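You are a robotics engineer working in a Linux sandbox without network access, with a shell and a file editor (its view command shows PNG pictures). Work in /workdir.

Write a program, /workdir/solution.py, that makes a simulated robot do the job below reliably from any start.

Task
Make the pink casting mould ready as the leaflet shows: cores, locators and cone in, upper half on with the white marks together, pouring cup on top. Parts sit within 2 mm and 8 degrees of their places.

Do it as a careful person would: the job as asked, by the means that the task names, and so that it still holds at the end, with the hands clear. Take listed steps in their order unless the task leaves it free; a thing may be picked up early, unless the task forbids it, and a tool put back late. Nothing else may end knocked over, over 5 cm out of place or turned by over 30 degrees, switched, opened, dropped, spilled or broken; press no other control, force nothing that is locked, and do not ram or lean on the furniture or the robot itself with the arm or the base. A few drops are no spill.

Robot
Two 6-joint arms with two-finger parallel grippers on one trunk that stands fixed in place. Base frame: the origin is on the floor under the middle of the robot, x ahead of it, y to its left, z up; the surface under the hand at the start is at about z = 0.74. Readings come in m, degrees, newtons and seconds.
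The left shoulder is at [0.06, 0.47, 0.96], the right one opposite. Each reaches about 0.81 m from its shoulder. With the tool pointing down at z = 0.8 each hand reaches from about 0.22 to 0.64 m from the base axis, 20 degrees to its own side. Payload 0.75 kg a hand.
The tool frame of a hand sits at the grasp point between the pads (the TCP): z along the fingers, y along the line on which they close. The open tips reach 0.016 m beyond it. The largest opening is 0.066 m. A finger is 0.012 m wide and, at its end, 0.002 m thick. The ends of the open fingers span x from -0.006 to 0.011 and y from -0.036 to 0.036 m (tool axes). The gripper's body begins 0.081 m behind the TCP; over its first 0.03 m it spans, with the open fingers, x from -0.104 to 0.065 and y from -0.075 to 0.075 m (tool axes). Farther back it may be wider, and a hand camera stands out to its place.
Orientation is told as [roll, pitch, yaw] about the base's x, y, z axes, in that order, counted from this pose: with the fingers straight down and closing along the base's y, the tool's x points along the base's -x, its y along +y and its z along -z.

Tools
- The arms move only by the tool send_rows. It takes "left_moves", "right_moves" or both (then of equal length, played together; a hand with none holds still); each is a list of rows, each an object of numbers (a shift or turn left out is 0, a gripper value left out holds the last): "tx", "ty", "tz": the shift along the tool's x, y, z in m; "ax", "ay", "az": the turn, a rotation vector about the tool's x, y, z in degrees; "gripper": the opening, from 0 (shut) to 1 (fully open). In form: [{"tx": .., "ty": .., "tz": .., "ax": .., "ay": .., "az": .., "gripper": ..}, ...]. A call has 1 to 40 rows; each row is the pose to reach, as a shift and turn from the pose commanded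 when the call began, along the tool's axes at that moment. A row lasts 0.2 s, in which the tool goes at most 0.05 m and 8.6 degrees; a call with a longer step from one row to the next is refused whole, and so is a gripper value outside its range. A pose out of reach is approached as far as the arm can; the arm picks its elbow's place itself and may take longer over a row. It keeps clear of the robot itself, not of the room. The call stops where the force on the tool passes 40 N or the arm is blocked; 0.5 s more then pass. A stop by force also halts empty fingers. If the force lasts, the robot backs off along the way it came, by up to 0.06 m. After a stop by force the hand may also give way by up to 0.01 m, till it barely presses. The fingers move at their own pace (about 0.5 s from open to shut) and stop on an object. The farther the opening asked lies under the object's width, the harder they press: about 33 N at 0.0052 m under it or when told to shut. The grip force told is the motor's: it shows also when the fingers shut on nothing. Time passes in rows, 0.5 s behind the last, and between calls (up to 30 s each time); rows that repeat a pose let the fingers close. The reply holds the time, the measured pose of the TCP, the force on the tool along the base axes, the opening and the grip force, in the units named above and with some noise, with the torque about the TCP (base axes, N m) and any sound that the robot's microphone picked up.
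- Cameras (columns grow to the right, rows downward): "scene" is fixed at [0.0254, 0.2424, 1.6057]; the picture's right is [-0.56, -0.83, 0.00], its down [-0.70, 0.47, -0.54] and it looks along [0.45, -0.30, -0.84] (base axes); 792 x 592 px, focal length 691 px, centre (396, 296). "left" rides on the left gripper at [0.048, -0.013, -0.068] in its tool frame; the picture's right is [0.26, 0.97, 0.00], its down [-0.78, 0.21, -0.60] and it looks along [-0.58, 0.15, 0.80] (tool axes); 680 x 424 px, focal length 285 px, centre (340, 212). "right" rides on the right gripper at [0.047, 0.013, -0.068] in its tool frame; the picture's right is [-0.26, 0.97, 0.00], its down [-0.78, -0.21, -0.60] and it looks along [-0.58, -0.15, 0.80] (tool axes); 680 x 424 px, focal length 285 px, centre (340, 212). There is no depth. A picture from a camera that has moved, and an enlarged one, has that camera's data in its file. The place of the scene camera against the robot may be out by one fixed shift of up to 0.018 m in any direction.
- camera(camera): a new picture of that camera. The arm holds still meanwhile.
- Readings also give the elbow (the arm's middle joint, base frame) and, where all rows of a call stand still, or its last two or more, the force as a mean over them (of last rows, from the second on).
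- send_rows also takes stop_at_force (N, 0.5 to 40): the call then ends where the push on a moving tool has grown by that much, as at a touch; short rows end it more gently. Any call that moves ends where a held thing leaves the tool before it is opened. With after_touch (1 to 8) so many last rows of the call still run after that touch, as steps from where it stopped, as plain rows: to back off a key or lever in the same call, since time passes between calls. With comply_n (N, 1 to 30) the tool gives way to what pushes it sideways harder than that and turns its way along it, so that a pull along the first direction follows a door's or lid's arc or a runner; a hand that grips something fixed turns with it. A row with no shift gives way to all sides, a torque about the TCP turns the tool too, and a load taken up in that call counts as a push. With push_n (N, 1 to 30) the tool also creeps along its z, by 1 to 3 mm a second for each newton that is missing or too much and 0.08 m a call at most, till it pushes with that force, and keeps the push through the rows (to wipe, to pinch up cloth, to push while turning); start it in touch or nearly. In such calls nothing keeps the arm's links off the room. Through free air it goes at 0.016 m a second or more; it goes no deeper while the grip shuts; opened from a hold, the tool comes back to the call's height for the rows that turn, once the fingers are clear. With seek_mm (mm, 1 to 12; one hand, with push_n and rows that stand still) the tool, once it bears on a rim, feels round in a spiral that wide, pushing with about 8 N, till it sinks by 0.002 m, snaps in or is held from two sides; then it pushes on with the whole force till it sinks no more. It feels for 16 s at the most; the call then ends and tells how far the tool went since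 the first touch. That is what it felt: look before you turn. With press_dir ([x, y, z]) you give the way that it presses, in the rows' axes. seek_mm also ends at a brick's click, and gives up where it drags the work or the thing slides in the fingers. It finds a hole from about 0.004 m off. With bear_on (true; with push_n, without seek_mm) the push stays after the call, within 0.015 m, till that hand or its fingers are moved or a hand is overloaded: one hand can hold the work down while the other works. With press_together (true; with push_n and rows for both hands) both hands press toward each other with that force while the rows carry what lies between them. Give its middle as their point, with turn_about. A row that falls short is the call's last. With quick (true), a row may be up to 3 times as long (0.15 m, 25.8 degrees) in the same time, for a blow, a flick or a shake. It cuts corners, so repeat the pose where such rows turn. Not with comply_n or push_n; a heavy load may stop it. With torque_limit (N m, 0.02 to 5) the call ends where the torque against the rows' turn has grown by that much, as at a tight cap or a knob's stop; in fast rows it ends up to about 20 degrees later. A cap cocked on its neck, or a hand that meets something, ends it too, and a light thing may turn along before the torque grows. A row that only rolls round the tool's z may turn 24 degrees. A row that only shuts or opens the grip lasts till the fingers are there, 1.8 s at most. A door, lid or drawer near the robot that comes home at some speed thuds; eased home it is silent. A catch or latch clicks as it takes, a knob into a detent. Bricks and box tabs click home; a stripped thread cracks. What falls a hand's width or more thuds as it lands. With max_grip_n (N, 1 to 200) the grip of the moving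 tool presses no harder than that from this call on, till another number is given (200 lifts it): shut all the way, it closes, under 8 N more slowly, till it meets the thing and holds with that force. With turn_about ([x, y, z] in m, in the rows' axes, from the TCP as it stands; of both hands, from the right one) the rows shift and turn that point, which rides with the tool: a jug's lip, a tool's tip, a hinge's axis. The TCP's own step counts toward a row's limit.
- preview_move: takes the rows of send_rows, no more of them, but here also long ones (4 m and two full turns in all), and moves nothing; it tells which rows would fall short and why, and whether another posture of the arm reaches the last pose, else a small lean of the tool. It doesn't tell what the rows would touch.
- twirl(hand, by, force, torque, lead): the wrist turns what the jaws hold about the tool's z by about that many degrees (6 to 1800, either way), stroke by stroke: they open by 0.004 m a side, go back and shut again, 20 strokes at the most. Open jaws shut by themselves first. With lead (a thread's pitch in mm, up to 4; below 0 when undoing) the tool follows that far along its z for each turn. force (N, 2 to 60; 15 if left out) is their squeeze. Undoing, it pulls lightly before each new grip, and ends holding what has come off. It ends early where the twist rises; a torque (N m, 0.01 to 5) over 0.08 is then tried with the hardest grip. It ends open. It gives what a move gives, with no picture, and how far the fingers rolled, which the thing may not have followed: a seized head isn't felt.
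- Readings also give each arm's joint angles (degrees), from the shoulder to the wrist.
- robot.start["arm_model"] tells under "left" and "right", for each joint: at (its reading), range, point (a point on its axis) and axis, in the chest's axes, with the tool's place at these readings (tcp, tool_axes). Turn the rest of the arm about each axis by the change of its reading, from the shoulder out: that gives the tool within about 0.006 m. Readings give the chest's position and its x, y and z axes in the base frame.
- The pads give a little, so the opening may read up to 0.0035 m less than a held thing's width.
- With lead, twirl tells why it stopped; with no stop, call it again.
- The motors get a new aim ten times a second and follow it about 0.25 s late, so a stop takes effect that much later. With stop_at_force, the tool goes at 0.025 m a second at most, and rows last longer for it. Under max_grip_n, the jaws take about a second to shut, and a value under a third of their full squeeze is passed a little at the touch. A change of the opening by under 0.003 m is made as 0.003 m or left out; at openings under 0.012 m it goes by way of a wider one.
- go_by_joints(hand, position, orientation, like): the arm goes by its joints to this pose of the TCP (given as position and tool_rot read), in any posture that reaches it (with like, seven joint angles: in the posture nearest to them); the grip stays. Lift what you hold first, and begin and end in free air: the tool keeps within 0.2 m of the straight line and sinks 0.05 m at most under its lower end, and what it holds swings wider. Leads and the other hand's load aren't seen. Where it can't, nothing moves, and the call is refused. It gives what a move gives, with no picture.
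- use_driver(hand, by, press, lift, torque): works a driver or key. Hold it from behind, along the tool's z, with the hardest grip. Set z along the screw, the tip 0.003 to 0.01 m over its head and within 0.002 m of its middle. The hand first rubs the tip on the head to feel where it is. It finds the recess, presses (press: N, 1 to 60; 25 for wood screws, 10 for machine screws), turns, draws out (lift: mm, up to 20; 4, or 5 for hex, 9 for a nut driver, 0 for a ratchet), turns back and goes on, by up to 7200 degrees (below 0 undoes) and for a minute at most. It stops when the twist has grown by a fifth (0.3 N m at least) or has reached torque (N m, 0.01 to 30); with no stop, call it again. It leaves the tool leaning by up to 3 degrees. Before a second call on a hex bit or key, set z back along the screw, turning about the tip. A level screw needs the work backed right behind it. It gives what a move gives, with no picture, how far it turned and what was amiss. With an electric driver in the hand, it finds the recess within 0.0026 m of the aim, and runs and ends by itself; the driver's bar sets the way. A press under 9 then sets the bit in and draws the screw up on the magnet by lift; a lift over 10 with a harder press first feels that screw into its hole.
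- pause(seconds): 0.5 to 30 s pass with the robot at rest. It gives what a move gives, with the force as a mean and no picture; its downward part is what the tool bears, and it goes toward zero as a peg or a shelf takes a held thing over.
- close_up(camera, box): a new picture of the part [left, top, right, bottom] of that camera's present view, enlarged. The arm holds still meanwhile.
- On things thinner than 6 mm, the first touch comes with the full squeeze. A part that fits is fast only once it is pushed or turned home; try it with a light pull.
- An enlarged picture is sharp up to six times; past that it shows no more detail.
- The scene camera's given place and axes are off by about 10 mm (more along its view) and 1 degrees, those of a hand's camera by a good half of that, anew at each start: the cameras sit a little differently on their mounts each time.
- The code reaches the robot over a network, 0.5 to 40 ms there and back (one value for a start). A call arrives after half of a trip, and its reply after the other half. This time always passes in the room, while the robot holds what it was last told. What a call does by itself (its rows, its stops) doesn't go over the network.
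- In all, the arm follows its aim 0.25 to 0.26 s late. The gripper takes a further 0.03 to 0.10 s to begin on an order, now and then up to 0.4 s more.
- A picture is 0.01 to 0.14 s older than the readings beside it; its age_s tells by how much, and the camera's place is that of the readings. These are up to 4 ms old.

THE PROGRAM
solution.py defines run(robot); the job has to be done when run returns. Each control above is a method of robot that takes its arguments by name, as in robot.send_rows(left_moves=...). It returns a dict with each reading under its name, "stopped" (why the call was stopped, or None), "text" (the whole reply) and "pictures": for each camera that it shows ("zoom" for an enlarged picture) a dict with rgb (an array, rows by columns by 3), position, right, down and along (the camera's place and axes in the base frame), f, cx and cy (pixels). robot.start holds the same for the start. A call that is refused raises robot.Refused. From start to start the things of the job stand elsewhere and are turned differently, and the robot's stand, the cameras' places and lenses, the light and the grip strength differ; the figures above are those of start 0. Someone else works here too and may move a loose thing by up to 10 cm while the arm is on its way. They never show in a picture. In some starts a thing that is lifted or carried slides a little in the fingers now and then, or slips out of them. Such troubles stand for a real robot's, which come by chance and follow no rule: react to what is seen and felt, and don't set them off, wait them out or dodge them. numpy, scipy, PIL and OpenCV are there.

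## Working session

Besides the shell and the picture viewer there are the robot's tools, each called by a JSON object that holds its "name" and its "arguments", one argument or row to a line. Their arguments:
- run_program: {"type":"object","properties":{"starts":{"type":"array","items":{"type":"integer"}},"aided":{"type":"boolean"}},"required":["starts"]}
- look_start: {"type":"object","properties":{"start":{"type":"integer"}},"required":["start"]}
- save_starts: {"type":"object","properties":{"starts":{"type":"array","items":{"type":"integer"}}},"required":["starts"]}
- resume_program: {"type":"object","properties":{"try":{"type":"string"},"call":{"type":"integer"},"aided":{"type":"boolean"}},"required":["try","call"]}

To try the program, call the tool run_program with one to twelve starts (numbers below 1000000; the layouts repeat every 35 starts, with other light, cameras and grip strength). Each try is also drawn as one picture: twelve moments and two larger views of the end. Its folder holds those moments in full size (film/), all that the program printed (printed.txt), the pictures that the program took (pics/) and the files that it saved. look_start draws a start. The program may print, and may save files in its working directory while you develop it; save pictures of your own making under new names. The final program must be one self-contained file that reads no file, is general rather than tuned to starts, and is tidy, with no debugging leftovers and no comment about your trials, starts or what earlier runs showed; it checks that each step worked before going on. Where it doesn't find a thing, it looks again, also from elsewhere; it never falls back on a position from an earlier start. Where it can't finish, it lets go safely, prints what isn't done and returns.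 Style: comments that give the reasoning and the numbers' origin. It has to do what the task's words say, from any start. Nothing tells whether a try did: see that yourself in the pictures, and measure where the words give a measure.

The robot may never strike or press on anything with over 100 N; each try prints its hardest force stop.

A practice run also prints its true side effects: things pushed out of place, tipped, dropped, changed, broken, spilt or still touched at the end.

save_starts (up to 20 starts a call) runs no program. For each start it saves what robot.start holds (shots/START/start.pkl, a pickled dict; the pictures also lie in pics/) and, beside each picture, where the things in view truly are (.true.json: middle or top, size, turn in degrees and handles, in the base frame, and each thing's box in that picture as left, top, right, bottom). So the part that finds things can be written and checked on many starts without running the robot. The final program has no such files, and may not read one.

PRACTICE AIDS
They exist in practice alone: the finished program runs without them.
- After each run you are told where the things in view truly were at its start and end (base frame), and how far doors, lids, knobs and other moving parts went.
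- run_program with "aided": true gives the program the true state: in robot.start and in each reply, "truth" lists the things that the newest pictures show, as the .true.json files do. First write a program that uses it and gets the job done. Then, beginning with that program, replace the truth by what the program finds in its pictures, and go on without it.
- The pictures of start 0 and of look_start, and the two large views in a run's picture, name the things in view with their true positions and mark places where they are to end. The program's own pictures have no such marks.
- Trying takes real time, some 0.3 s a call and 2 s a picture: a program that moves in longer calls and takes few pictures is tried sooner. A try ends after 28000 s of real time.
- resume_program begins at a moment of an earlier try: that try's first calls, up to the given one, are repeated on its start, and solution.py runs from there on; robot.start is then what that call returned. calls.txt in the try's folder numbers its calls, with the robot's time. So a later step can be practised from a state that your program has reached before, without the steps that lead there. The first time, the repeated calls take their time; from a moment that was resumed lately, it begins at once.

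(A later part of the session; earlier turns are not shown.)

{"name": "run_program", "arguments": {
  "starts": [80,88,89,90,91,92,93,94,95,96,97,98],
  "aided": true
}}

```text
start 80: the program ran to its end; ended at 912 s after 617 calls; force stops 0; side effects: none; picture: runs/031_start80/film.png
truly, at the start (base frame, m): lower mould half middle [0.41, -0.023, 0.762], turned -90.0 degrees; drop core middle [0.332, 0.112, 0.763], turned -80.0 degrees; drop core middle [0.298, 0.086, 0.763], turned -15.0 degrees; drop core middle [0.28, 0.22, 0.751], turned 150.0 degrees; drop core middle [0.542, 0.015, 0.751], turned 90.0 degrees; round core middle [0.273, 0.164, 0.751], turned 1.0 degrees; round core middle [0.424, 0.29, 0.763], turned 45.0 degrees; round core middle [0.446, 0.201, 0.763], turned 78.0 degrees; round core middle [0.43, 0.086, 0.763], turned 93.0 degrees; domed locator middle [0.343, 0.277, 0.762], turned 149.0 degrees; domed locator middle [0.382, 0.112, 0.762], turned -90.0 degrees; domed locator middle [0.386, 0.152, 0.762], turned -127.0 degrees; spreader cone middle [0.562, 0.1, 0.75], turned 53.0 degrees; upper mould half middle [0.436, -0.255, 0.773], turned 79.0 degrees; pouring cup middle [0.526, 0.228, 0.775], turned -112.0 degrees; mould board middle [0.41, -0.023, 0.753], turned -90.0 degrees
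truly, at the end (base frame, m): lower mould half middle [0.41, -0.024, 0.762], turned -91.0 degrees; spreader cone middle [0.41, -0.024, 0.778], turned 150.0 degrees; upper mould half middle [0.41, -0.024, 0.793], turned -91.0 degrees; pouring cup middle [0.41, -0.024, 0.823], turned -138.0 degrees; folded work t-shirt middle [0.422, 0.491, 0.769], turned -89.0 degrees; folded work t-shirt middle [0.428, 0.483, 0.749], turned -91.0 degrees; polishing cloth middle [0.458, -0.497, 0.756], its own corners [[0.374, -0.463, 0.741], [0.354, -0.545, 0.742], [0.524, -0.495, 0.741], [0.495, -0.372, 0.741]], 32% lying open
458   learn left [ 0.1  2.   0.1  0.   0.1 -1.6] False
465 NO GRIP gap 0.0
468 LOSE locator [337. 279. 762.] lean 0
617 END 1819s cpu 40s pics 180 c1.11 d1 d1 d1.01 d1 r1 r1 r1 r2 l1.11 l1.11 l4.14 u1.11 p1

start 88: the program ran to its end; ended at 922 s after 604 calls; force stops 0; side effects: none; picture: runs/031_start88/film.png
truly, at the start (base frame, m): lower mould half middle [0.395, -0.056, 0.762], turned -1.0 degrees; drop core middle [0.332, 0.062, 0.763], turned -80.0 degrees; drop core middle [0.368, 0.109, 0.763], turned -60.0 degrees; drop core middle [0.47, 0.125, 0.763], turned 119.0 degrees; drop core middle [0.276, -0.085, 0.751], turned -123.0 degrees; round core middle [0.33, 0.109, 0.763], turned -90.0 degrees; round core middle [0.383, 0.243, 0.763], turned -92.0 degrees; round core middle [0.417, 0.208, 0.763], turned -164.0 degrees; round core middle [0.434, 0.062, 0.763], turned -90.0 degrees; domed locator middle [0.529, 0.142, 0.762], turned -46.0 degrees; domed locator middle [0.382, 0.062, 0.762], turned -90.0 degrees; domed locator middle [0.55, -0.004, 0.75], turned 13.0 degrees; spreader cone middle [0.527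, -0.135, 0.764], turned -28.0 degrees; upper mould half middle [0.425, -0.286, 0.773], turned -179.0 degrees; pouring cup middle [0.52, 0.202, 0.775], turned 90.0 degrees; mould board middle [0.41, -0.073, 0.753], turned -90.0 degrees
truly, at the end (base frame, m): lower mould half middle [0.395, -0.057, 0.762], turned -1.0 degrees; spreader cone middle [0.395, -0.057, 0.778], turned 0.0 degrees; upper mould half middle [0.395, -0.057, 0.793], turned -1.0 degrees; pouring cup middle [0.396, -0.058, 0.823], turned 145.0 degrees; folded work t-shirt middle [0.422, 0.441, 0.769], turned -89.0 degrees; folded work t-shirt middle [0.428, 0.433, 0.749], turned -91.0 degrees; polishing cloth middle [0.458, -0.547, 0.756], its own corners [[0.374, -0.513, 0.741], [0.354, -0.595, 0.742], [0.524, -0.545, 0.741], [0.495, -0.422, 0.741]], 32% lying open
164 missing {'round core': 1}
604 END 1695s cpu 48s pics 186 c1 d1 d1 d1 d1.01 r1 r1.01 r1 r1.11 l1 l2.12 l2.01 u1 p1.01

start 89: the program ran to its end; ended at 1138 s after 693 calls; force stops 0; side effects: none; picture: runs/031_start89/film.png
truly, at the start (base frame, m): lower mould half middle [0.46, -0.073, 0.762], turned -90.0 degrees; drop core middle [0.382, 0.062, 0.763], turned -80.0 degrees; drop core middle [0.607, -0.099, 0.749], turned 110.0 degrees; drop core middle [0.606, 0.235, 0.749], turned 77.0 degrees; drop core middle [0.606, -0.04, 0.749], turned -89.0 degrees; round core middle [0.367, 0.093, 0.763], turned -138.0 degrees; round core middle [0.394, 0.211, 0.763], turned -9.0 degrees; round core middle [0.576, 0.144, 0.763], turned 105.0 degrees; round core middle [0.484, 0.062, 0.763], turned -90.0 degrees; domed locator middle [0.504, 0.146, 0.762], turned 34.0 degrees; domed locator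 middle [0.432, 0.062, 0.762], turned -90.0 degrees; domed locator middle [0.322, 0.008, 0.75], turned 22.0 degrees; spreader cone middle [0.575, 0.078, 0.764], turned 128.0 degrees; upper mould half middle [0.514, -0.287, 0.773], turned -100.0 degrees; pouring cup middle [0.53, 0.207, 0.775], turned -90.0 degrees; mould board middle [0.46, -0.073, 0.753], turned -90.0 degrees
truly, at the end (base frame, m): lower mould half middle [0.459, -0.073, 0.762], turned -90.0 degrees; spreader cone middle [0.46, -0.073, 0.778], turned 107.0 degrees; upper mould half middle [0.459, -0.073, 0.793], turned -90.0 degrees; pouring cup middle [0.459, -0.073, 0.823], turned -94.0 degrees; folded work t-shirt middle [0.472, 0.441, 0.769], turned -89.0 degrees; folded work t-shirt middle [0.478, 0.433, 0.749], turned -91.0 degrees; polishing cloth middle [0.508, -0.547, 0.756], its own corners [[0.424, -0.513, 0.741], [0.404, -0.595, 0.742], [0.574, -0.545, 0.741], [0.545, -0.422, 0.741]], 32% lying open
185 ASIDE drop core
192 LOSE drop core [ 409. -211.  758.] lean 90
302 ASIDE drop core
309 LOSE drop core [ 410. -209.  760.] lean 90
484   confirm round core 0.04 False [-0.8  0.3  0.   0.   0.   0. ] TRUE [-8.3 53.7 -0. ] t0
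484 LOSE round core [281.  20. 751.] lean 0
510 restate right [ 0.3 -2.1  2.2 -0.3 -1.5 -0.3]
693 END 1903s cpu 76s pics 186 c1.11 d1 d1.01 d1 d1 r1 r1.01 r2.12 r1 l2.02 l1 l1 u1 p1

start 90: the program ran to its end; ended at 955 s after 671 calls; force stops 0; side effects: none; picture: runs/031_start90/film.png
truly, at the start (base frame, m): lower mould half middle [0.46, -0.023, 0.762], turned -90.0 degrees; drop core middle [0.382, 0.112, 0.763], turned -80.0 degrees; drop core middle [0.35, -0.046, 0.763], turned -2.0 degrees; drop core middle [0.53, 0.187, 0.763], turned 80.0 degrees; drop core middle [0.535, 0.103, 0.763], turned -161.0 degrees; round core middle [0.324, 0.058, 0.751], turned -58.0 degrees; round core middle [0.479, 0.205, 0.763], turned -120.0 degrees; round core middle [0.557, 0.278, 0.763], turned -23.0 degrees; round core middle [0.484, 0.112, 0.763], turned -90.0 degrees; domed locator middle [0.317, 0.208, 0.747], turned -80.0 degrees; domed locator middle [0.432, 0.112, 0.762], turned -90.0 degrees; domed locator middle [0.574, 0.006, 0.762], turned -40.0 degrees; spreader cone middle [0.616, 0.137, 0.75], turned 114.0 degrees; upper mould half middle [0.486, -0.271, 0.773], turned 89.0 degrees; pouring cup middle [0.628, 0.224, 0.759], turned 90.0 degrees; mould board middle [0.46, -0.023, 0.753], turned -90.0 degrees
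truly, at the end (base frame, m): lower mould half middle [0.462, -0.022, 0.762], turned -90.0 degrees; spreader cone middle [0.462, -0.022, 0.778], turned -77.0 degrees; upper mould half middle [0.462, -0.022, 0.793], turned -90.0 degrees; pouring cup middle [0.462, -0.022, 0.823], turned 50.0 degrees; folded work t-shirt middle [0.472, 0.491, 0.769], turned -89.0 degrees; folded work t-shirt middle [0.478, 0.483, 0.749], turned -91.0 degrees; polishing cloth middle [0.508, -0.497, 0.756], its own corners [[0.424, -0.463, 0.741], [0.404, -0.545, 0.742], [0.574, -0.495, 0.741], [0.545, -0.372, 0.741]], 32% lying open
571 ASIDE upper half
671 END 1772s cpu 44s pics 189 c1.11 d1 d1 d1 d1 r1 r1 r2.02 r1 l1 l2.02 l1.01 u3.13 u2 p1

start 91: the program ran to its end; ended at 896 s after 593 calls; force stops 0; side effects: none; picture: runs/031_start91/film.png
truly, at the start (base frame, m): lower mould half middle [0.41, -0.073, 0.762], turned -90.0 degrees; drop core middle [0.332, 0.062, 0.763], turned -80.0 degrees; drop core middle [0.519, -0.139, 0.763], turned -9.0 degrees; drop core middle [0.47, 0.116, 0.763], turned 108.0 degrees; drop core middle [0.365, 0.1, 0.763], turned 19.0 degrees; round core middle [0.27, 0.023, 0.751], turned -92.0 degrees; round core middle [0.331, 0.147, 0.763], turned -25.0 degrees; round core middle [0.298, 0.139, 0.763], turned -49.0 degrees; round core middle [0.434, 0.062, 0.763], turned -90.0 degrees; domed locator middle [0.362, 0.236, 0.762], turned 109.0 degrees; domed locator middle [0.389, 0.045, 0.762], turned 11.0 degrees; domed locator middle [0.24, 0.09, 0.747], turned 91.0 degrees; spreader cone middle [0.549, 0.094, 0.752], turned 81.0 degrees; upper mould half middle [0.41, -0.298, 0.773], turned -55.0 degrees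; pouring cup middle [0.445, 0.17, 0.775], turned 8.0 degrees; mould board middle [0.41, -0.073, 0.753], turned -90.0 degrees
truly, at the end (base frame, m): lower mould half middle [0.411, -0.074, 0.762], turned -90.0 degrees; spreader cone middle [0.411, -0.074, 0.778], turned 58.0 degrees; upper mould half middle [0.411, -0.074, 0.793], turned -90.0 degrees; pouring cup middle [0.411, -0.073, 0.823], turned -70.0 degrees; folded work t-shirt middle [0.422, 0.441, 0.769], turned -89.0 degrees; folded work t-shirt middle [0.428, 0.433, 0.749], turned -91.0 degrees; polishing cloth middle [0.458, -0.547, 0.756], its own corners [[0.374, -0.513, 0.741], [0.354, -0.595, 0.742], [0.524, -0.545, 0.741], [0.495, -0.422, 0.741]], 32% lying open
255   confirm drop core 0.01 False [-1.1  2.  -0.1  0.  -0.  -1.1] TRUE [ 32.4 -76.5   0.1] t0
255 LOSE drop core [477. 111. 763.] lean 0
593 END 1592s cpu 41s pics 178 c1 d1.11 d1 d1 d1 r1 r1 r1 r1 l1 l1.11 l1.11 l2 u1 p1

start 92: the program ran to its end; ended at 900 s after 587 calls; force stops 0; side effects: none; picture: runs/031_start92/film.png
truly, at the start (base frame, m): lower mould half middle [0.46, -0.073, 0.762], turned -90.0 degrees; drop core middle [0.382, 0.062, 0.763], turned -80.0 degrees; drop core middle [0.576, -0.084, 0.763], turned 108.0 degrees; drop core middle [0.351, 0.123, 0.763], turned 96.0 degrees; drop core middle [0.591, -0.046, 0.751], turned 137.0 degrees; round core middle [0.347, 0.067, 0.763], turned -103.0 degrees; round core middle [0.572, 0.159, 0.763], turned -162.0 degrees; round core middle [0.561, 0.126, 0.763], turned 22.0 degrees; round core middle [0.492, 0.054, 0.763], turned -69.0 degrees; domed locator middle [0.448, 0.231, 0.762], turned -87.0 degrees; domed locator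 middle [0.426, 0.054, 0.762], turned 121.0 degrees; domed locator middle [0.347, 0.012, 0.762], turned 86.0 degrees; spreader cone middle [0.305, -0.035, 0.75], turned 110.0 degrees; upper mould half middle [0.422, -0.307, 0.773], turned 10.0 degrees; pouring cup middle [0.496, 0.162, 0.775], turned 99.0 degrees; mould board middle [0.46, -0.073, 0.753], turned -90.0 degrees
truly, at the end (base frame, m): lower mould half middle [0.46, -0.074, 0.762], turned -90.0 degrees; spreader cone middle [0.46, -0.074, 0.778], turned 27.0 degrees; upper mould half middle [0.461, -0.074, 0.793], turned -90.0 degrees; pouring cup middle [0.461, -0.073, 0.823], turned 48.0 degrees; folded work t-shirt middle [0.472, 0.441, 0.769], turned -89.0 degrees; folded work t-shirt middle [0.478, 0.433, 0.749], turned -91.0 degrees; polishing cloth middle [0.508, -0.547, 0.756], its own corners [[0.424, -0.513, 0.741], [0.404, -0.595, 0.742], [0.574, -0.545, 0.741], [0.545, -0.422, 0.741]], 32% lying open
587 END 1502s cpu 39s pics 170 c1 d1 d1 d1 d1 r1 r1 r1 r1 l1 l1 l2.01 u1 p1

start 93: the program ran to its end; ended at 1192 s after 758 calls; force stops 0; side effects: none; picture: runs/031_start93/film.png
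truly, at the start (base frame, m): lower mould half middle [0.418, -0.063, 0.762], turned -177.0 degrees; drop core middle [0.337, 0.06, 0.763], turned -79.0 degrees; drop core middle [0.297, -0.056, 0.763], turned -72.0 degrees; drop core middle [0.394, 0.218, 0.763], turned 96.0 degrees; drop core middle [0.41, 0.108, 0.763], turned 141.0 degrees; round core middle [0.477, 0.077, 0.763], turned 125.0 degrees; round core middle [0.556, 0.233, 0.747], turned 90.0 degrees; round core middle [0.432, 0.225, 0.763], turned -102.0 degrees; round core middle [0.439, 0.06, 0.763], turned -89.0 degrees; domed locator middle [0.496, 0.144, 0.762], turned -95.0 degrees; domed locator middle [0.412, 0.075, 0.762], turned 97.0 degrees; domed locator middle [0.297, 0.109, 0.762], turned -103.0 degrees; spreader cone middle [0.531, 0.081, 0.764], turned 118.0 degrees; upper mould half middle [0.418, -0.3, 0.773], turned -54.0 degrees; pouring cup middle [0.484, 0.206, 0.775], turned -89.0 degrees; mould board middle [0.416, -0.075, 0.753], turned -89.0 degrees
truly, at the end (base frame, m): lower mould half middle [0.418, -0.063, 0.762], turned -177.0 degrees; spreader cone middle [0.418, -0.063, 0.778], turned 99.0 degrees; upper mould half middle [0.419, -0.063, 0.793], turned -177.0 degrees; pouring cup middle [0.419, -0.063, 0.823], turned -66.0 degrees; folded work t-shirt middle [0.422, 0.441, 0.769], turned -89.0 degrees; folded work t-shirt middle [0.428, 0.433, 0.749], turned -91.0 degrees; polishing cloth middle [0.458, -0.547, 0.756], its own corners [[0.374, -0.513, 0.741], [0.354, -0.595, 0.742], [0.524, -0.545, 0.741], [0.495, -0.422, 0.741]], 32% lying open
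220 STOPPED send_rows stopped in row 5 (left hand): the held thing left the tool; the commande
221 restate left [ 0.1 -1.5 -0.2 -0.4  0.1  0.1]
222 NO GRIP gap 0.0
222 LOSE drop core [412. 106. 762.] lean 1
254 STOPPED send_rows stopped in row 12 (left hand): the held thing left the tool; the command
255 restate left [ 0.  -1.3 -0.2  0.1  0.1  0. ]
256 NO GRIP gap 0.0
758 END 1972s cpu 69s pics 203 c1 d1 d1 d1.11 d1 r1 r1 r2 r1 l1 l2.01 l1 l1 u1.11 p1

start 94: the program ran to its end; ended at 990 s after 609 calls; force stops 0; side effects: none; picture: runs/031_start94/film.png
truly, at the start (base frame, m): lower mould half middle [0.46, -0.073, 0.762], turned -90.0 degrees; drop core middle [0.382, 0.062, 0.763], turned -80.0 degrees; drop core middle [0.454, 0.1, 0.763], turned -112.0 degrees; drop core middle [0.357, 0.123, 0.763], turned -180.0 degrees; drop core middle [0.342, 0.064, 0.763], turned 56.0 degrees; round core middle [0.346, -0.178, 0.763], turned 58.0 degrees; round core middle [0.597, 0.2, 0.747], turned 91.0 degrees; round core middle [0.464, 0.193, 0.763], turned -33.0 degrees; round core middle [0.484, 0.062, 0.763], turned -90.0 degrees; domed locator middle [0.415, 0.165, 0.762], turned 106.0 degrees; domed locator middle [0.443, 0.044, 0.762], turned 15.0 degrees; domed locator middle [0.332, -0.038, 0.75], turned -69.0 degrees; spreader cone middle [0.593, 0.029, 0.757], turned -71.0 degrees; upper mould half middle [0.521, -0.297, 0.773], turned -10.0 degrees; pouring cup middle [0.572, 0.135, 0.775], turned 133.0 degrees; mould board middle [0.46, -0.073, 0.753], turned -90.0 degrees
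truly, at the end (base frame, m): lower mould half middle [0.461, -0.073, 0.762], turned -90.0 degrees; spreader cone middle [0.461, -0.073, 0.778], turned 54.0 degrees; upper mould half middle [0.461, -0.073, 0.793], turned -90.0 degrees; pouring cup middle [0.461, -0.072, 0.823], turned 140.0 degrees; folded work t-shirt middle [0.472, 0.441, 0.769], turned -89.0 degrees; folded work t-shirt middle [0.478, 0.433, 0.749], turned -91.0 degrees; polishing cloth middle [0.508, -0.547, 0.756], its own corners [[0.424, -0.513, 0.741], [0.404, -0.595, 0.742], [0.574, -0.545, 0.741], [0.545, -0.422, 0.741]], 32% lying open
609 END 1645s cpu 42s pics 174 c1 d1 d1 d1 d1 r1 r1 r2 r1 l1 l1 l1 u3 p1

start 95: the program ran to its end; ended at 855 s after 567 calls; force stops 0; side effects: none; picture: runs/031_start95/film.png
truly, at the start (base frame, m): lower mould half middle [0.41, -0.073, 0.762], turned -90.0 degrees; drop core middle [0.332, 0.062, 0.763], turned -80.0 degrees; drop core middle [0.497, 0.104, 0.763], turned 93.0 degrees; drop core middle [0.42, 0.212, 0.763], turned 52.0 degrees; drop core middle [0.278, -0.083, 0.751], turned -163.0 degrees; round core middle [0.297, -0.034, 0.763], turned 42.0 degrees; round core middle [0.427, 0.174, 0.763], turned -103.0 degrees; round core middle [0.501, 0.157, 0.763], turned -44.0 degrees; round core middle [0.434, 0.062, 0.763], turned -90.0 degrees; domed locator middle [0.352, 0.168, 0.762], turned 112.0 degrees; domed locator middle [0.382, 0.062, 0.762], turned -90.0 degrees; domed locator middle [0.538, 0.088, 0.75], turned -58.0 degrees; spreader cone middle [0.276, 0.049, 0.757], turned -132.0 degrees; upper mould half middle [0.445, -0.285, 0.773], turned 10.0 degrees; pouring cup middle [0.48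, 0.207, 0.775], turned -90.0 degrees; mould board middle [0.41, -0.073, 0.753], turned -90.0 degrees
truly, at the end (base frame, m): lower mould half middle [0.413, -0.077, 0.762], turned -90.0 degrees; spreader cone middle [0.413, -0.077, 0.778], turned -176.0 degrees; upper mould half middle [0.412, -0.077, 0.793], turned -90.0 degrees; pouring cup middle [0.412, -0.077, 0.823], turned -23.0 degrees; folded work t-shirt middle [0.422, 0.441, 0.769], turned -89.0 degrees; folded work t-shirt middle [0.428, 0.433, 0.749], turned -91.0 degrees; polishing cloth middle [0.458, -0.547, 0.756], its own corners [[0.374, -0.513, 0.741], [0.354, -0.595, 0.742], [0.524, -0.545, 0.741], [0.495, -0.422, 0.741]], 32% lying open
223   learn right [ 2.8 -3.  -0.  -0.1 -0.1 -0.6] False
498 STOPPED send_rows stopped in row 14 (right hand): the held thing left the tool; the comman
499 restate right [-0.  -1.3 -0.8  0.   0.2 -0.3]
500 NO GRIP gap 0.0
567 END 1538s cpu 39s pics 165 c1 d1 d1.11 d1 d1.01 r2 r1 r1.01 r2 l1.01 l1 l1.01 u1.01 p1

start 96: the program ran to its end; ended at 1045 s after 623 calls; force stops 0; side effects: none; picture: runs/031_start96/film.png
truly, at the start (base frame, m): lower mould half middle [0.41, -0.073, 0.762], turned -90.0 degrees; drop core middle [0.339, 0.073, 0.763], turned 122.0 degrees; drop core middle [0.497, 0.065, 0.763], turned -73.0 degrees; drop core middle [0.302, 0.223, 0.763], turned 26.0 degrees; drop core middle [0.543, 0.038, 0.746], turned -91.0 degrees; round core middle [0.279, -0.049, 0.751], turned -114.0 degrees; round core middle [0.401, 0.23, 0.763], turned 23.0 degrees; round core middle [0.42, 0.176, 0.763], turned 103.0 degrees; round core middle [0.426, 0.052, 0.763], turned -162.0 degrees; domed locator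 middle [0.295, 0.152, 0.762], turned -105.0 degrees; domed locator middle [0.382, 0.062, 0.762], turned -90.0 degrees; domed locator middle [0.556, -0.144, 0.747], turned -90.0 degrees; spreader cone middle [0.566, -0.06, 0.75], turned -14.0 degrees; upper mould half middle [0.41, -0.298, 0.773], turned -55.0 degrees; pouring cup middle [0.48, 0.207, 0.775], turned -90.0 degrees; mould board middle [0.41, -0.073, 0.753], turned -90.0 degrees
truly, at the end (base frame, m): lower mould half middle [0.411, -0.074, 0.762], turned -90.0 degrees; spreader cone middle [0.411, -0.074, 0.778], turned 69.0 degrees; upper mould half middle [0.411, -0.073, 0.793], turned -90.0 degrees; pouring cup middle [0.411, -0.073, 0.823], turned -174.0 degrees; folded work t-shirt middle [0.422, 0.441, 0.769], turned -89.0 degrees; folded work t-shirt middle [0.428, 0.433, 0.749], turned -91.0 degrees; polishing cloth middle [0.458, -0.547, 0.756], its own corners [[0.374, -0.513, 0.741], [0.354, -0.595, 0.742], [0.524, -0.545, 0.741], [0.495, -0.422, 0.741]], 32% lying open
277 ASIDE drop core
284 LOSE drop core [320. 110. 758.] lean 90
310   confirm drop core 0.33 False [-1.1 -0.4 -0.1  0.  -0.  -1. ] TRUE [12.4  1.5 -1.1] t90
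310 LOSE drop core [371. 110. 758.] lean 90
623 END 1802s cpu 68s pics 175 c1 d1 d1 d1 d1 r1 r1 r1 r1 l1.11 l1 l1 u1 p1

start 97: the program ran to its end; ended at 868 s after 592 calls; force stops 0; side effects: none; picture: runs/031_start97/film.png
truly, at the start (base frame, m): lower mould half middle [0.41, -0.023, 0.762], turned -90.0 degrees; drop core middle [0.332, 0.112, 0.763], turned -80.0 degrees; drop core middle [0.295, -0.096, 0.763], turned 104.0 degrees; drop core middle [0.44, 0.257, 0.763], turned 99.0 degrees; drop core middle [0.547, -0.004, 0.751], turned 30.0 degrees; round core middle [0.33, 0.159, 0.763], turned -90.0 degrees; round core middle [0.401, 0.225, 0.763], turned 104.0 degrees; round core middle [0.434, 0.112, 0.763], turned -90.0 degrees; domed locator middle [0.459, 0.217, 0.762], turned -20.0 degrees; domed locator middle [0.382, 0.112, 0.762], turned -90.0 degrees; domed locator middle [0.545, 0.161, 0.75], turned -177.0 degrees; spreader cone middle [0.545, 0.107, 0.757], turned -98.0 degrees; upper mould half middle [0.445, -0.251, 0.773], turned 106.0 degrees; pouring cup middle [0.523, 0.231, 0.775], turned 153.0 degrees; mould board middle [0.41, -0.023, 0.753], turned -90.0 degrees; folded work t-shirt middle [0.422, 0.491, 0.769], turned -89.0 degrees
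truly, at the end (base frame, m): lower mould half middle [0.413, -0.026, 0.762], turned -92.0 degrees; spreader cone middle [0.413, -0.026, 0.778], turned -117.0 degrees; upper mould half middle [0.414, -0.026, 0.793], turned -92.0 degrees; pouring cup middle [0.414, -0.026, 0.823], turned 92.0 degrees; folded work t-shirt middle [0.422, 0.491, 0.769], turned -89.0 degrees; folded work t-shirt middle [0.428, 0.483, 0.749], turned -91.0 degrees; polishing cloth middle [0.458, -0.497, 0.756], its own corners [[0.374, -0.463, 0.741], [0.354, -0.545, 0.742], [0.524, -0.495, 0.741], [0.495, -0.372, 0.741]], 32% lying open
283   confirm round core 0.05 False [-0.9  0.2  0.1  0.   0.   0. ] TRUE [ 62.7 -36.4  -0.1] t
283 LOSE round core [428. 114. 763.] lean 0
483 LOSE locator [478. -47. 776.] lean 0
485   learn left [ 3.9 -2.6  0.8  0.   0.1 -1.5] False
525 STOPPED send_rows stopped in row 5 (right hand): the held thing left the tool; the command
526 restate right [ 0.  -1.5 -0.5 -0.1  0.2  0. ]
527 NO GRIP gap 0.0
592 END 1586s cpu 41s pics 182 c2.02 d1 d1 d1 d1.01 r1 r1.01 r1 r1 l1 l1 l1.11 l1 u1 p1

start 98: the program ran to its end; ended at 952 s after 610 calls; force stops 0; side effects: none; picture: runs/031_start98/film.png
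truly, at the start (base frame, m): lower mould half middle [0.458, -0.075, 0.762], turned -90.0 degrees; drop core middle [0.393, 0.048, 0.763], turned 8.0 degrees; drop core middle [0.345, -0.013, 0.763], turned -85.0 degrees; drop core middle [0.35, 0.142, 0.763], turned -71.0 degrees; drop core middle [0.362, 0.109, 0.763], turned 78.0 degrees; round core middle [0.571, -0.067, 0.763], turned -28.0 degrees; round core middle [0.325, 0.19, 0.747], turned -90.0 degrees; round core middle [0.517, 0.147, 0.763], turned -143.0 degrees; round core middle [0.482, 0.06, 0.763], turned -90.0 degrees; domed locator middle [0.398, 0.13, 0.762], turned -104.0 degrees; domed locator middle [0.444, 0.069, 0.762], turned -117.0 degrees; domed locator middle [0.292, -0.116, 0.747], turned -50.0 degrees; spreader cone middle [0.527, 0.053, 0.764], turned -80.0 degrees; upper mould half middle [0.511, -0.301, 0.773], turned 84.0 degrees; pouring cup middle [0.527, 0.205, 0.775], turned -90.0 degrees; mould board middle [0.458, -0.075, 0.753], turned -90.0 degrees
truly, at the end (base frame, m): lower mould half middle [0.461, -0.075, 0.762], turned -89.0 degrees; upper mould half middle [0.461, -0.075, 0.793], turned -89.0 degrees; pouring cup middle [0.461, -0.074, 0.823], turned 103.0 degrees; folded work t-shirt middle [0.472, 0.441, 0.769], turned -89.0 degrees; folded work t-shirt middle [0.478, 0.433, 0.749], turned -91.0 degrees; polishing cloth middle [0.508, -0.547, 0.756], its own corners [[0.424, -0.513, 0.741], [0.404, -0.595, 0.742], [0.574, -0.545, 0.741], [0.545, -0.422, 0.741]], 32% lying open
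568 ASIDE pouring cup
610 END 1703s cpu 40s pics 166 c1.11 d1 d1 d1 d1 r1 r1 r1 r1.11 l2.02 l1 l1.11 u1.01 p1
```

```bash
cd /workdir; ./py exp/fin.py 031; cat exp/fin.py; for a in "98 560 610" "90 545 671" "89 505 515"; do set -- $a; echo == $1; grep -v TEXT runs/031_start$1/log.txt | awk -v a=$2 -v b=$3 '$1+0>=a && $1+0<=b' | grep -v "seated.*True\|learn.*True" | cut -c1-150; done
```

```text
031_start80 12 []
031_start88 12 []
031_start89 12 []
031_start90 12 []
031_start91 12 []
031_start92 12 []
031_start93 12 []
031_start94 12 []
031_start95 12 []
031_start96 12 []
031_start97 12 []
031_start98 12 []
"""The true state of the inserts in the last picture before the upper half is picked."""
import sys,glob,pickle,re,numpy as np
for d in sorted(glob.glob('/workdir/runs/%s*'%sys.argv[1])):
    try: R=pickle.load(open(d+'/rec.pkl','rb'))['rec']
    except Exception as e: print(d,e); continue
    last={}
    L=open(d+'/log.txt').read().split('\n')
    ns=[int(l.split()[0]) for l in L if 'inspected True 12' in l]
    if not ns: print(d,'none'); continue
    n=ns[-1]
    recs=[r for r in R if r['name']<=n][-3:]
    out=[]
    for r in recs[::-1]:
        T=r['truth']; lo=[t for t in T if t['name']=='lower mould half']
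        if not lo: continue
        c=np.array(lo[0]['centre'])*1000
        ins=[t for t in T if t['name'] in('drop core','round core','domed locator','spreader cone')]
        if len(ins)>len(out): out=[(t['name'][:4],round(float(np.linalg.norm((np.array(t['centre'])*1000-c)[:2])),1),round(t['centre'][2]*1000),t['tilt']) for t in ins]
    nom={'drop':(None,773),'roun':(56,773),'dome':(77,776),'spre':(0,778)}
    print(d.split('/')[-1],len(out),[o for o in out if o[3]%180>1 and o[3]%180<179 or o[2]!=nom[o[0]][1]])
== 98
 565   settle [-2.2  0.7 -3.9] -> [-0.8 -1.3 -1.  -0.5  0.4  0.2] 4
 567   gap 50.3
 568   held 0.70 0.70 0.70 [-1.2  0.1  1.5 -0.2 -4.9  0.1] gap 50.3 TRUE [0.6 0.7 0.6] t4
 568 ASIDE pouring cup
 569   carried [-1.9 -0.1 -4.4  0.4  0.9 -0.1] tq 5.5
 569 SET DOWN pouring cup [380. 170. 775.] lean 0 tilt 25
 574   at [-0.8 -0.9  0.  -0.   0.  -0.2]
 574 LOSE pouring cup [379. 169. 775.] lean 0
 574 examine [379.2 169.1 775. ]
 579   recognise pouring cup [379. 170. 775.] lean 0 0.70 TRUE [ 0.5  0.9 -0.3] t0
 579 PICK pouring cup [379. 170. 775.] lean 0 left tilt 30 camdown roll 0 width 52.0 
 582   confirm pouring cup 0.67 True [-0.5 -0.   0.3  0.   0.   0. ] TRUE [ 1.   1.  -0.3] t0
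 585   settle [-1.4 -0.5 -1.1] -> [-0.8 -0.2 -0.6 -0.1  0.2  0.2] 1
 587   gap 51.1
 588   held 0.74 0.74 0.74 [ 0.1 -0.1  0.5  0.2 -0.2 -0.1] gap 51.1 TRUE [ 0.5  0.5 -0.3] t0
 588 INSERT pouring cup [ 0.  0. 28.] tilt 30 camdown
 590   carried [-1.5 -1.3 -5.9 -0.1  0.7 -0.1] tq 8.8
 591   closed 0.93 [0.2 1.1 0.3]
 593   held 0.74 0.74 0.74 [ 0.1 -0.   0.1  0.1  0.  -0.1] gap 51.1 TRUE [ 0.7  0.1 -0.5] t0
 594   closed 0.92 [-0.4  0.4  0.1]
 598   swing from [2.3 0.2 4.9] calls 4 to [-0.2  0.2  8.5]
 600   held 0.72 0.72 0.72 [-0.  -0.  -0.1 -0.1 -0.2  0. ] gap 51.1 TRUE [ 0.8  0.6 -0.3] t1
 600   down True [-0.  -0.5  0. ] [ 0.  -0.5  0.1 -0.7  0.5  0.2] [-0.7, 1.7, 7.5] TRUE [ 0.8  0.6 -0.3] t1
 603 LOSE pouring cup [468. -74. 823.] lean 0
 603 inspect
 607   closed 0.85 [-0.3 -1.9  0.5]
 609   closed 0.85 [0.  0.9 0.8]
 609 inspected True 14
 610 END 1703s cpu 40s pics 166 c1.11 d1 d1 d1 d1 r1 r1 r1 r1.11 l2.02 l1 l1.11 u1.01 p1
== 90
 547   swing from [0.5 0.5 0.2] calls 4 to [-0.7 -0.5 14.3]
 549 restate right [-0.  -2.2 -0.7 -0.2 -0.  -0.1]
 550   push [ 1.2  1.6 -1.6  0.3 -0.3 -0. ] dt 3
 552 restate right [-0.  -2.2 -0.7 -0.2 -0.  -0.1]
 553   seek [-3.5  9.2  1.1  0.4 -0.5  0.4] dt 12
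 554   held 0.78 0.78 0.78 [-0.3 -0.  -0.3 -0.7 -0.8  0.9] gap 43.0 TRUE [-1.3  1.1  1.1] t1
 554   down False [-2.6 10.7 13.8] [-3.1 10.3 13.9  0.2 -0.  -1.1] [-1.1, -1.4, -3.4] TRUE [-1.3  1.1  1.1] t1
 557 LOSE upper half [457. -23. 793.] lean 0
 561   upper [453.6 -12.4 784.8] lean 0.6 score 0.77 TRUE [-0.8  0.1  1.2] t0
 561 PICK upper half [453. -12. 806.] lean 1 right tilt 41 camup roll 0 width 43.4 
 564   confirm upper half 0.78 True [ 0.4 -1.5  0.2  0.   0.   0. ] TRUE [-1.3  1.6  1. ] t0
 569   settle [-1.2 -0.8 -1.2] -> [ 0.7 -0.3  0.3  0.3 -0.  -0.3] 3
 571   lift tq 10.8 [ 0.5  3.3 37.7  0.6 -0.5  0.5] 1
 571   gap 43.3
 571 ASIDE upper half
 572   carried [ 0.1  1.6  2.3  0.4 -0.4 -0.2] tq 8.1
 572 SET DOWN upper half [ 430. -260.  773.] lean 0 tilt 40
 577   at [ 1.4  0.6  0.  -0.   0.   0.1]
 577 LOSE upper half [ 431. -259.  773.] lean 0
 582   upper [ 432.9 -257.6  753. ] lean 0.6 score 0.75 TRUE [-2.2  0.3 -1. ] t0
 582 inspect
 587 inspected True 12
 587 PICK upper half [ 433. -258.  773.] lean 0 right tilt 35 camup roll -0 width 43.4 
 589   confirm upper half 0.81 True [-0.3 -2.4  0.4  0.   0.   0. ] TRUE [-1.9  2.7 -0.4] t0
 591   settle [ 0.6 -0.7  0.7] -> [ 0.6 -0.7  0.7 -0.1 -0.3 -0.4] 0
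 593   lift tq 8.2 [-0.5  0.9 63.6  0.3 -0.1 -0. ] 1
 593   gap 43.3
 594   held 0.77 0.77 0.77 [0.6 0.2 0.3 0.4 0.4 0.4] gap 43.3 TRUE [-1.4  2.2 -0.7] t0
 594 INSERT upper half [0. 0. 0.] tilt 35 camup
 595   carried [-0.6  0.2  3.4  0.5 -0.3 -0.2] tq 10.8
 597   held 0.76 0.76 0.75 [-0.   0.1 -0.2 -0.  -0.1  0.1] gap 43.3 TRUE [-1.8  2.7  0.7] t1
 602   swing from [1.6 2.  7.8] calls 5 to [ 0.3  0.  10.5]
 605   held 0.76 0.76 0.76 [-0.7  0.  -0.4 -0.3 -2.1  0.8] gap 43.3 TRUE [-2.1  2.3  0.5] t1
 605   down False [ 5.9  3.  10.6] [ 4.5  2.2 10.5  0.2  0.6 -0.7] [-7.0, -7.7, 8.1] TRUE [-2.1  2.3  0.5] t1
 607   held 0.76 0.76 0.76 [-0.  -0.  -0.1 -0.  -0.4  0. ] gap 43.3 TRUE [-1.9  2.6  0.9] t1
 612   swing from [0.3 0.8 4.6] calls 4 to [ 1.8 -0.2 10.2]
 614   held 0.75 0.75 0.75 [ 0.  -0.  -0.   0.  -0.1  0.1] gap 43.3 TRUE [-1.7  2.7  0.5] t1
 614   down True [ 2.6 -0.2  0.5] [ 2.5 -0.2  0.5  0.2 -0.5  0.1] [0.2, 0.5, -1.7] TRUE [-1.7  2.7  0.5] t1
 617 LOSE upper half [457. -23. 793.] lean 0
 623   upper [457.5 -21.4 771.4] lean 0.3 score 0.73 TRUE [0.2 1.1 0.6] t0
 623 PICK pouring cup [626. 223. 759.] lean 67 left tilt 18 camup roll 0 width 52.0 
 628   confirm pouring cup 0.59 True [ 0.3  0.1  0.3 -0.   0.  -0.2] TRUE [-2.4  2.7 -0.8] t68
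 630   settle [0.7 0.9 0.3] -> [ 0.7  0.9  0.3 -0.  -0.   0.4] 0
 632   gap 49.7
 633   held 0.72 0.71 0.71 [-0.1  0.1 -0.9 -0.1 -0.8 -0.8] gap 49.7 TRUE [-2.2  2.3 -1.3] t68
 634   carried [-0.7 -1.4 -1.4  0.2  0.1 -0. ] tq 6.5
 635   held 0.69 0.69 0.69 [-0.  -0.   0.1 -0.   0.  -0.1] gap 49.7 TRUE [-2.7  0.9 -0.9] t67
 635 SET DOWN pouring cup [460. 240. 771.] lean 67 tilt 19
 640   at [ 1.1  0.4 -0.  -0.1 -0.1 -0. ]
 640 PICK pouring cup [461. 240. 771.] lean 67 left tilt 32 camdown roll 0 width 52.0 
 642   confirm pouring cup 0.77 True [ 0.2 -0.3  0.8  0.  -0.  -0.6] TRUE [-2.8  1.7 -1.2] t68
 644   settle [ 0.1 -0.3 -0.1] -> [ 0.1 -0.3 -0.1  0.2  0.2  0.1] 0
 646   gap 49.8
 647   held 0.59 0.58 0.58 [-0.1  0.   0.6  0.   1.2 -0. ] gap 49.8 TRUE [-3.3  1.3 -0.9] t68
 647 INSERT pouring cup [ 0.  0. 28.] tilt 34 camup
 649   carried [-0.7  2.1 -3.9  0.2 -0.   0.1] tq 7.9
 650   closed 0.95 [ 0.6  0.4 -0. ]
 652   held 0.69 0.68 0.70 [-0.  -0.  -0.6 -0.4 -1.6 -0.3] gap 49.8 TRUE [-1.1  0.7  0.3] t2
 653   closed 0.94 [ 0.2 -0.  -0.1]
 658   swing from [ 1.1 -0.8  3.6] calls 4 to [ 0.2  0.5 11. ]
 660   held 0.75 0.75 0.75 [ 0.  -0.1 -0.1  0.2  0.1  0.1] gap 49.8 TRUE [-1.3  0.4 -0.1] t0
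 660   down True [ 0.7 -0.1  0.2] [ 0.8  0.1  0.2 -0.2 -0.3  0.3] [-1.2, 0.9, 3.5] TRUE [-1.3  0.4 -0.1] t0
 663 LOSE pouring cup [458. -21. 823.] lean 0
 663 inspect
 666   closed 0.88 [-0.7 -0.3  0. ]
 669   closed 0.74 [0.2 0.5 0. ]
 669 inspected True 14
 671 END 1772s cpu 44s pics 189 c1.11 d1 d1 d1 d1 r1 r1 r2.02 r1 l1 l2.02 l1.01 u3.13 u2 p1
== 89
 505   recognise round core [263. 104. 751.] lean 0 0.56 TRUE [ 1.9  1.  -0.3] t0
 505 missing {}
 505   gap 66.0
 505 PICK round core [263. 104. 751.] lean 0 right tilt 10 camup roll 0 width 13.9 
 510 restate right [ 0.3 -2.1  2.2 -0.3 -1.5 -0.3]
 511   travel top +0 miss [ 0.1  0.6 -8.9] 3
 512   confirm round core 0.85 True [ 0.8 -0.2 -0.6  0.   0.   0. ] TRUE [1.2 1.2 0.6] t0
 514   settle [-0.1  0.   1.9] -> [-0.1  0.   1.9 -0.2 -0.  -0.2] 0
```

```bash
cd /workdir && cp -r src old/031 && cat src/a_geometry.py src/b_shapes.py
```

```text
"""Make the pink casting mould ready, in the leaflet's order: the cone, four drop cores, four round
cores and three locators into the lower half, then the upper half, then the pouring cup.

The holes leave well under a millimetre of play, while the hands lie several millimetres and degrees
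from where they are read. So all is measured with the hand cameras: each arm is calibrated on the
lower half's engraving, and before a part goes in, one camera measures both it and its hole. Parts
may be moved or slip, so every step ends with a check, and what has gone missing is searched for.
"""

import copy

import cv2
import numpy as np
from scipy.spatial.transform import Rotation

# ---------------------------------------------------------------------------
# Frames. Lengths are in millimetres and angles in degrees. A frame is a 4 x 4
# matrix; the helpers also take whole arrays of them.
# ---------------------------------------------------------------------------

X, Y, Z = range(3)
DOWN = np.array([0, 0, -1.0])


def shift(x=0.0, y=0.0, z=0.0):
    x, y, z = np.broadcast_arrays(x, y, z)
    frame = np.tile(np.eye(4), x.shape + (1, 1))
    frame[..., :3, 3] = np.stack([x, y, z], -1)
    return frame


def shift_to(point):
    return shift(*np.moveaxis(np.asarray(point, float), -1, 0))


def about(axis, degrees):
    angle = np.radians(degrees)
    frame = np.tile(np.eye(4), angle.shape + (1, 1))
    a, b = (axis + 1) % 3, (axis + 2) % 3
    frame[..., a, a] = frame[..., b, b] = np.cos(angle)
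    frame[..., b, a] = np.sin(angle)
    frame[..., a, b] = -np.sin(angle)
    return frame


def frame_of(point, axes):
    frame = shift_to(point)
    frame[..., :3, :3] = axes
    return frame


def origin(frame):
    return frame[..., :3, 3]


def inverse(frame):
    axes = np.swapaxes(frame[..., :3, :3], -1, -2)
    return frame_of(-(axes @ frame[..., :3, 3:])[..., 0], axes)


def carry(frame, points):
    """Points given in the frame, in the axes that the frame is given in."""
    return points @ np.swapaxes(frame[..., :3, :3], -1, -2) + frame[..., None, :3, 3]


def nudged(frame, step):
    """The frame shifted by step[:3] and turned about its origin by step[3:]."""
    step = np.asarray(step, float)
    turn = Rotation.from_rotvec(step[..., 3:], degrees=True).as_matrix()
    return frame_of(origin(frame) + step[..., :3], turn @ frame[..., :3, :3])


def step_between(start, end):
    """The step that nudges the one frame onto the other."""
    turn = end[..., :3, :3] @ np.swapaxes(start[..., :3, :3], -1, -2)
    turn = Rotation.from_matrix(turn).as_rotvec(degrees=True)
    return np.concatenate([origin(end) - origin(start), turn], -1)


def length(vectors):
    return np.linalg.norm(vectors, axis=-1)


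def unit(vectors):
    return vectors / np.maximum(length(vectors), 1e-9)[..., None]


def level(degrees):
    """The level unit vector with this heading."""
    angle = np.radians(degrees)
    return np.stack([np.cos(angle), np.sin(angle), 0 * angle], -1)


def heading(vectors):
    return np.degrees(np.arctan2(vectors[..., Y], vectors[..., X]))


def angle_between(a, b):
    return np.degrees(np.arccos(np.clip((unit(a) * unit(b)).sum(-1), -1, 1)))


def wrapped(degrees):
    return (degrees + 180) % 360 - 180


def lean(frame):
    """How far the frame's z is from pointing up."""
    return np.degrees(np.arccos(np.clip(frame[..., Z, Z], -1, 1)))


def grid(*ranges):
    """Every combination of the ranges, as one flat array for each of them."""
    return [values.ravel() for values in np.meshgrid(*ranges, indexing="ij")]


# ---------------------------------------------------------------------------
# Kinematics. The six joints are waist, shoulder, elbow, forearm roll, wrist
# pitch and wrist roll; the lengths and ranges are those of the robot's arm model.
# ---------------------------------------------------------------------------

SHOULDERS = {"left": np.array([60.0, 470, 960]), "right": np.array([60.0, -470, 960])}
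UPPER_ARM = np.array([59.55, 0, 300])
FOREARM = 300.0
WRIST_TO_TCP = 199.7
FINGERS_DOWN = about(Y, 180.0)
JOINT_SIGNS = {"left": np.array([-1, 1, 1, -1, 1, -1]), "right": np.ones(6)}
# The wrist is kept bent, away from its singularity, and all joints some degrees
# inside their ranges, since the command has to run ahead of the joint.
LOWEST_ANGLES = np.array([-120, -60, -59, -150, 10, -168.0])
HIGHEST_ANGLES = np.array([120, 66, 80, 150, 118, 168.0])


def links(side, angles):
    """Frames after each of the six joints, and that of the TCP."""
    offsets = [SHOULDERS[side], (0, 0, 0), UPPER_ARM, (FOREARM, 0, 0), (0, 0, 0), (0, 0, 0)]
    frames = [np.eye(4)]
    for joint, (offset, axis) in enumerate(zip(offsets, (Z, Y, Y, X, Y, X))):
        frames.append(frames[-1] @ shift(*offset) @ about(axis, angles[..., joint]))
    return frames[1:] + [frames[-1] @ shift(WRIST_TO_TCP) @ about(Y, 90.0)]


def tcp_of(side, angles):
    return links(side, angles)[-1]


def angles_of(side, tcp):
    """Joint angles, elbow up, for a pose of the TCP; out of reach the arm is straight."""
    wrist = origin(tcp) - WRIST_TO_TCP * tcp[..., :3, Z] - SHOULDERS[side]
    out, up, span, upper = length(wrist[..., :2]), wrist[..., Z], length(wrist), length(UPPER_ARM)
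    bend = np.clip((upper**2 + span**2 - FOREARM**2) / (2 * upper * span), -1, 1)
    rise = np.arctan2(up, out) + np.arccos(bend)
    waist = heading(wrist)
    shoulder = np.degrees(np.arctan2(UPPER_ARM[Z], UPPER_ARM[X]) - rise)
    droop = -np.degrees(np.arctan2(up - upper * np.sin(rise), out - upper * np.cos(rise)))
    rest = about(Y, -droop) @ about(Z, -waist) @ tcp @ about(Y, -90.0)
    twists = np.degrees([np.arctan2(rest[..., Y, X], -rest[..., Z, X]),
                         np.arccos(np.clip(rest[..., X, X], -1, 1)),
                         np.arctan2(rest[..., X, Y], rest[..., X, Z])])
    return np.stack([waist, shoulder, droop - shoulder, *twists], -1)


def gravity_torques(side, angles, load):
    """Torque of the weight on each joint in N m, for links of about 0.75 kg and a load in kg."""
    frames = links(side, angles)
    at = [origin(frame) / 1000 for frame in frames]
    masses = [(1, 0.8, (at[1] + at[2]) / 2), (2, 0.75, (at[2] + at[3]) / 2),
              (4, 0.75, at[3] + 0.4 * (at[6] - at[3])), (4, load, at[6])]
    torques = np.zeros(np.shape(angles))
    for joint, axis in ((1, Y), (2, Y), (3, X), (4, Y)):
        for last_joint, mass, centre in masses:
            if joint <= last_joint:
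                moment = np.cross(centre - at[joint], [0, 0, -9.8 * mass])
                torques[..., joint] += (moment * frames[joint][..., :3, axis]).sum(-1)
    return torques


def hand_frame(point, yaw, pitch):
    """A hand whose fingers close along a level line; pitch swings them away from the camera."""
    return shift_to(point) @ about(Z, yaw) @ about(Y, -np.asarray(pitch, float)) @ FINGERS_DOWN


# ---------------------------------------------------------------------------
# Shapes, as measured in enlarged pictures. A part's frame lies in the middle of
# its foot, with z towards its top.
# ---------------------------------------------------------------------------

TABLE_TOP, BOARD_TOP, MOULD_TOP = 740.0, 752.0, 772.0
MOULD_RADIUS, MOULD_THICKNESS = 89.8, 20.0


class Solid:
    """A stack of rings, with points along its edges to compare with a picture."""

    def __init__(self, rings, spacing=1.2):
        rings = np.asarray(rings, float)
        self.corners = rings.reshape(-1, 3)
        beside = np.roll(rings, -1, 1)
        walls = unit(np.cross(beside[1:] - rings[:-1], rings[1:] - beside[:-1]))
        lid = np.tile([0, 0, 1.0], (1, rings.shape[1], 1))
        faces = np.concatenate([-lid, walls, lid])
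        # Each edge, by its two ends and the normals of the two faces that meet in it.
        around = np.stack([rings, beside, faces[:-1], faces[1:]], -2).reshape(-1, 4, 3)
        along = np.stack([rings[:-1], rings[1:], walls, np.roll(walls, 1, 1)], -2).reshape(-1, 4, 3)
        edges = np.concatenate([around, along])
        span = edges[:, 1] - edges[:, 0]
        counts = np.maximum(np.round(length(span) / spacing), 1).astype(int)
        share = np.concatenate([(np.arange(count) + 0.5) / count for count in counts])
        which = np.repeat(np.arange(len(edges)), counts)
        self.points = edges[which, 0] + share[:, None] * span[which]
        self.spans = span[which] / counts[which, None]
        self.faces = edges[which, 2:]
        self.sharp = angle_between(self.faces[:, 0], self.faces[:, 1]) > 43

    def outline(self, eye):
        """The edge points that show from there: the silhouette and the sharp creases."""
        facing = (self.faces * (eye - self.points)[:, None]).sum(-1) > 0
        shown = (facing[:, 0] != facing[:, 1]) | (facing[:, 0] & self.sharp)
        return self.points[shown], self.spans[shown]


class Assembly:
    """Several solids that are fitted as one."""

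    def __init__(self, solids):
        self.solids = solids
        self.corners = np.concatenate([solid.corners for solid in solids])

    def outline(self, eye):
        return map(np.concatenate, zip(*(solid.outline(eye) for solid in self.solids)))


class Above:
    """What shows of a solid that is sunk in a hole up to this height."""

    def __init__(self, solid, height):
        self.solid, self.height, self.corners = solid, height, solid.corners

    def outline(self, eye):
        points, spans = self.solid.outline(eye)
        return points[points[:, Z] > self.height], spans[points[:, Z] > self.height]


class Turned(Solid):
    """A body of revolution from its (radius, height) pairs, perhaps with a bore in its top."""

    def __init__(self, profile, bore=None):
        self.radii, self.heights = np.array(profile, float).T
        top, widest = self.heights[-1], self.radii.max()
        self.hollow = bore is not None
        if self.hollow:
            profile = [*profile, (bore, top + 0.01), (bore, top - 1.5)]
        circle = level(np.linspace(0, 360, 32 if widest < 20 else 96, endpoint=False))
        super().__init__([circle * radius + [0, 0, height] for radius, height in profile],
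                         1.2 if widest < 20 else 3)

    def outline(self, eye):
        points, spans = super().outline(eye)
        if not self.hollow:
            return points, spans
        # The two hollow parts are not convex, so they hide some of their own edges.
        sights = points[:, None] + unit(eye - points)[:, None] * np.geomspace(0.6, 60, 16)[:, None]
        out, up = length(sights[..., :2]), sights[..., Z]
        inside = ((out < np.interp(up, self.heights, self.radii) - 0.4)
                  & (up > 0.1) & (up < self.heights[-1] - 0.1)).any(1)
        return points[~inside], spans[~inside]


def finger(side, gap, back):
    """The last `back` mm of one finger. The hand's frame lies between the two tips."""
    tip = np.array([[-5, 0, 0], [5, 0, 0], [5, 1.5, 0], [-5, 1.5, 0.0]])
    at_25 = np.array([[-13, 2.2, -25], [10.5, 2.2, -25], [10.5, 11.7, -25], [-13, 12, -25.0]])
    rings = np.array([tip + (at_25 - tip) * back / 25, tip]) + [0, gap / 2, 0]
    return (rings * [1, side, 1])[:, ::side]


# Each hole by its distance from the lower half's middle and its bearing from the white mark.
ROUND_HOLES = [(56.0, bearing) for bearing in (0, 90, 180, 270)]
DROP_HOLES = [(52.0, bearing) for bearing in (45, 135, 225, 315)]
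LOCATOR_HOLES = [(77.0, bearing) for bearing in (20, 160, 250)]
# A drop core has a faceted round back and a blunt tip, which points at the middle when seated.
DROP_SECTION = np.vstack([6.53 * level(np.arange(-120, 121, 40.0)),
                          [[-11.5, 0.8, 0], [-11.5, -0.8, 0]]])


class Kind:
    """A kind of part: its shape, where it goes, and how it can rest and be held.

    seats: its places in the lower half's frame. grip_height: where the fingers take it, high
    enough to leave them over the hole. rests: the (lean, spin) pairs in which it may lie still.
    keyed: its heading matters. two_ended: both ends are alike. mass: in kg, where it matters.
    """

    def __init__(self, name, solid, holes, depth, grip_height, rests=(), keyed=False,
                 two_ended=False, mass=0.0):
        self.name, self.solid, self.depth, self.mass = name, solid, depth, mass
        self.seats = [about(Z, float(bearing)) @ shift(out, 0, -depth) for out, bearing in holes]
        self.rests, self.keyed, self.two_ended = [(0, 0), *rests], keyed, two_ended
        self.grip_height = grip_height
        self.height = solid.corners[:, Z].max()
        self.radius = length(solid.corners[:, :2]).max()
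        self.middle = np.array([0, 0, self.height / 2])
        self.blocks = [solid.corners]

    def flipped(self, frame):
        return frame @ shift(z=self.height) @ about(X, 180.0)

    def rest_of(self, frame, within=6):
        """The lean of the resting pose that the frame is near to, or None."""
        tips = [tip for tip, _ in self.rests] + [180] * self.two_ended
        nearest = min(tips, key=lambda tip: abs(tip - lean(frame)))
        return nearest if abs(nearest - lean(frame)) < within else None

    def resting(self, point, yaw, tip, spin=0.0):
        """The frame of such a part, tipped over and spun, that rests on this point."""
        turned = about(Z, yaw) @ about(Y, tip) @ about(Z, spin) @ shift_to(-self.middle)
        lowest = carry(turned, self.solid.corners)[..., Z].min(-1)
        return shift_to(point) @ shift(z=-lowest) @ turned


DOME = [(6.95 * np.cos(angle), 13 + 6.95 * np.sin(angle))
        for angle in np.radians([0, 18, 36, 54, 72, 86])]
CONE = Kind("cone", Turned([(12, 0), (13, 1), (13, 13.9), (2, 24)]),
            holes=[(0, 0)], depth=6, grip_height=12.5, rests=[(90, 0), (137, 0), (180, 0)])
DROP = Kind("drop core", Solid([DROP_SECTION * size + [0, 0, height]
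                                for size, height in ((0.8, 0), (1, 2.1), (1, 19.9), (0.8, 22))]),
            holes=DROP_HOLES, depth=10, grip_height=17, keyed=True, two_ended=True,
            rests=[(90, spin) for spin in (20, -20, 60, -60, 100, -100, 120.6, -120.6)])
ROUND = Kind("round core", Turned([(5.6, 0), (7, 2.3), (7, 19.7), (5.6, 22)]),
             holes=ROUND_HOLES, depth=10, grip_height=17, rests=[(90, 0)], two_ended=True)
LOCATOR = Kind("locator", Turned([(6, 0), (6.95, 1), *DOME]),
               holes=LOCATOR_HOLES, depth=6, grip_height=12.3, rests=[(90, 0)])
UPPER = Kind("upper half",
             Turned([(MOULD_RADIUS, 0), (MOULD_RADIUS, 20), (21.7, 20.01), (21.7, 42)], bore=13.3),
             holes=[(0, 0)], depth=0, grip_height=31, keyed=True, mass=0.6)
CUP = Kind("pouring cup", Turned([(10.8, 0), (11.8, 1), (11.8, 14), (16, 14.01), (16, 16), (26, 36),
                                  (26, 46)], bore=24),
           holes=[(0, 0)], depth=-28, grip_height=41, rests=[(67, 0), (90, 0), (180, 0)])
DISC = Turned([(MOULD_RADIUS, 0), (MOULD_RADIUS, MOULD_THICKNESS)])
UPPER.blocks = [DISC.corners, UPPER.solid.corners[UPPER.solid.corners[:, Z] > MOULD_THICKNESS]]
INSERTS = [CONE, DROP, ROUND, LOCATOR]
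LEAFLET_ORDER = [*INSERTS, UPPER, CUP]
```

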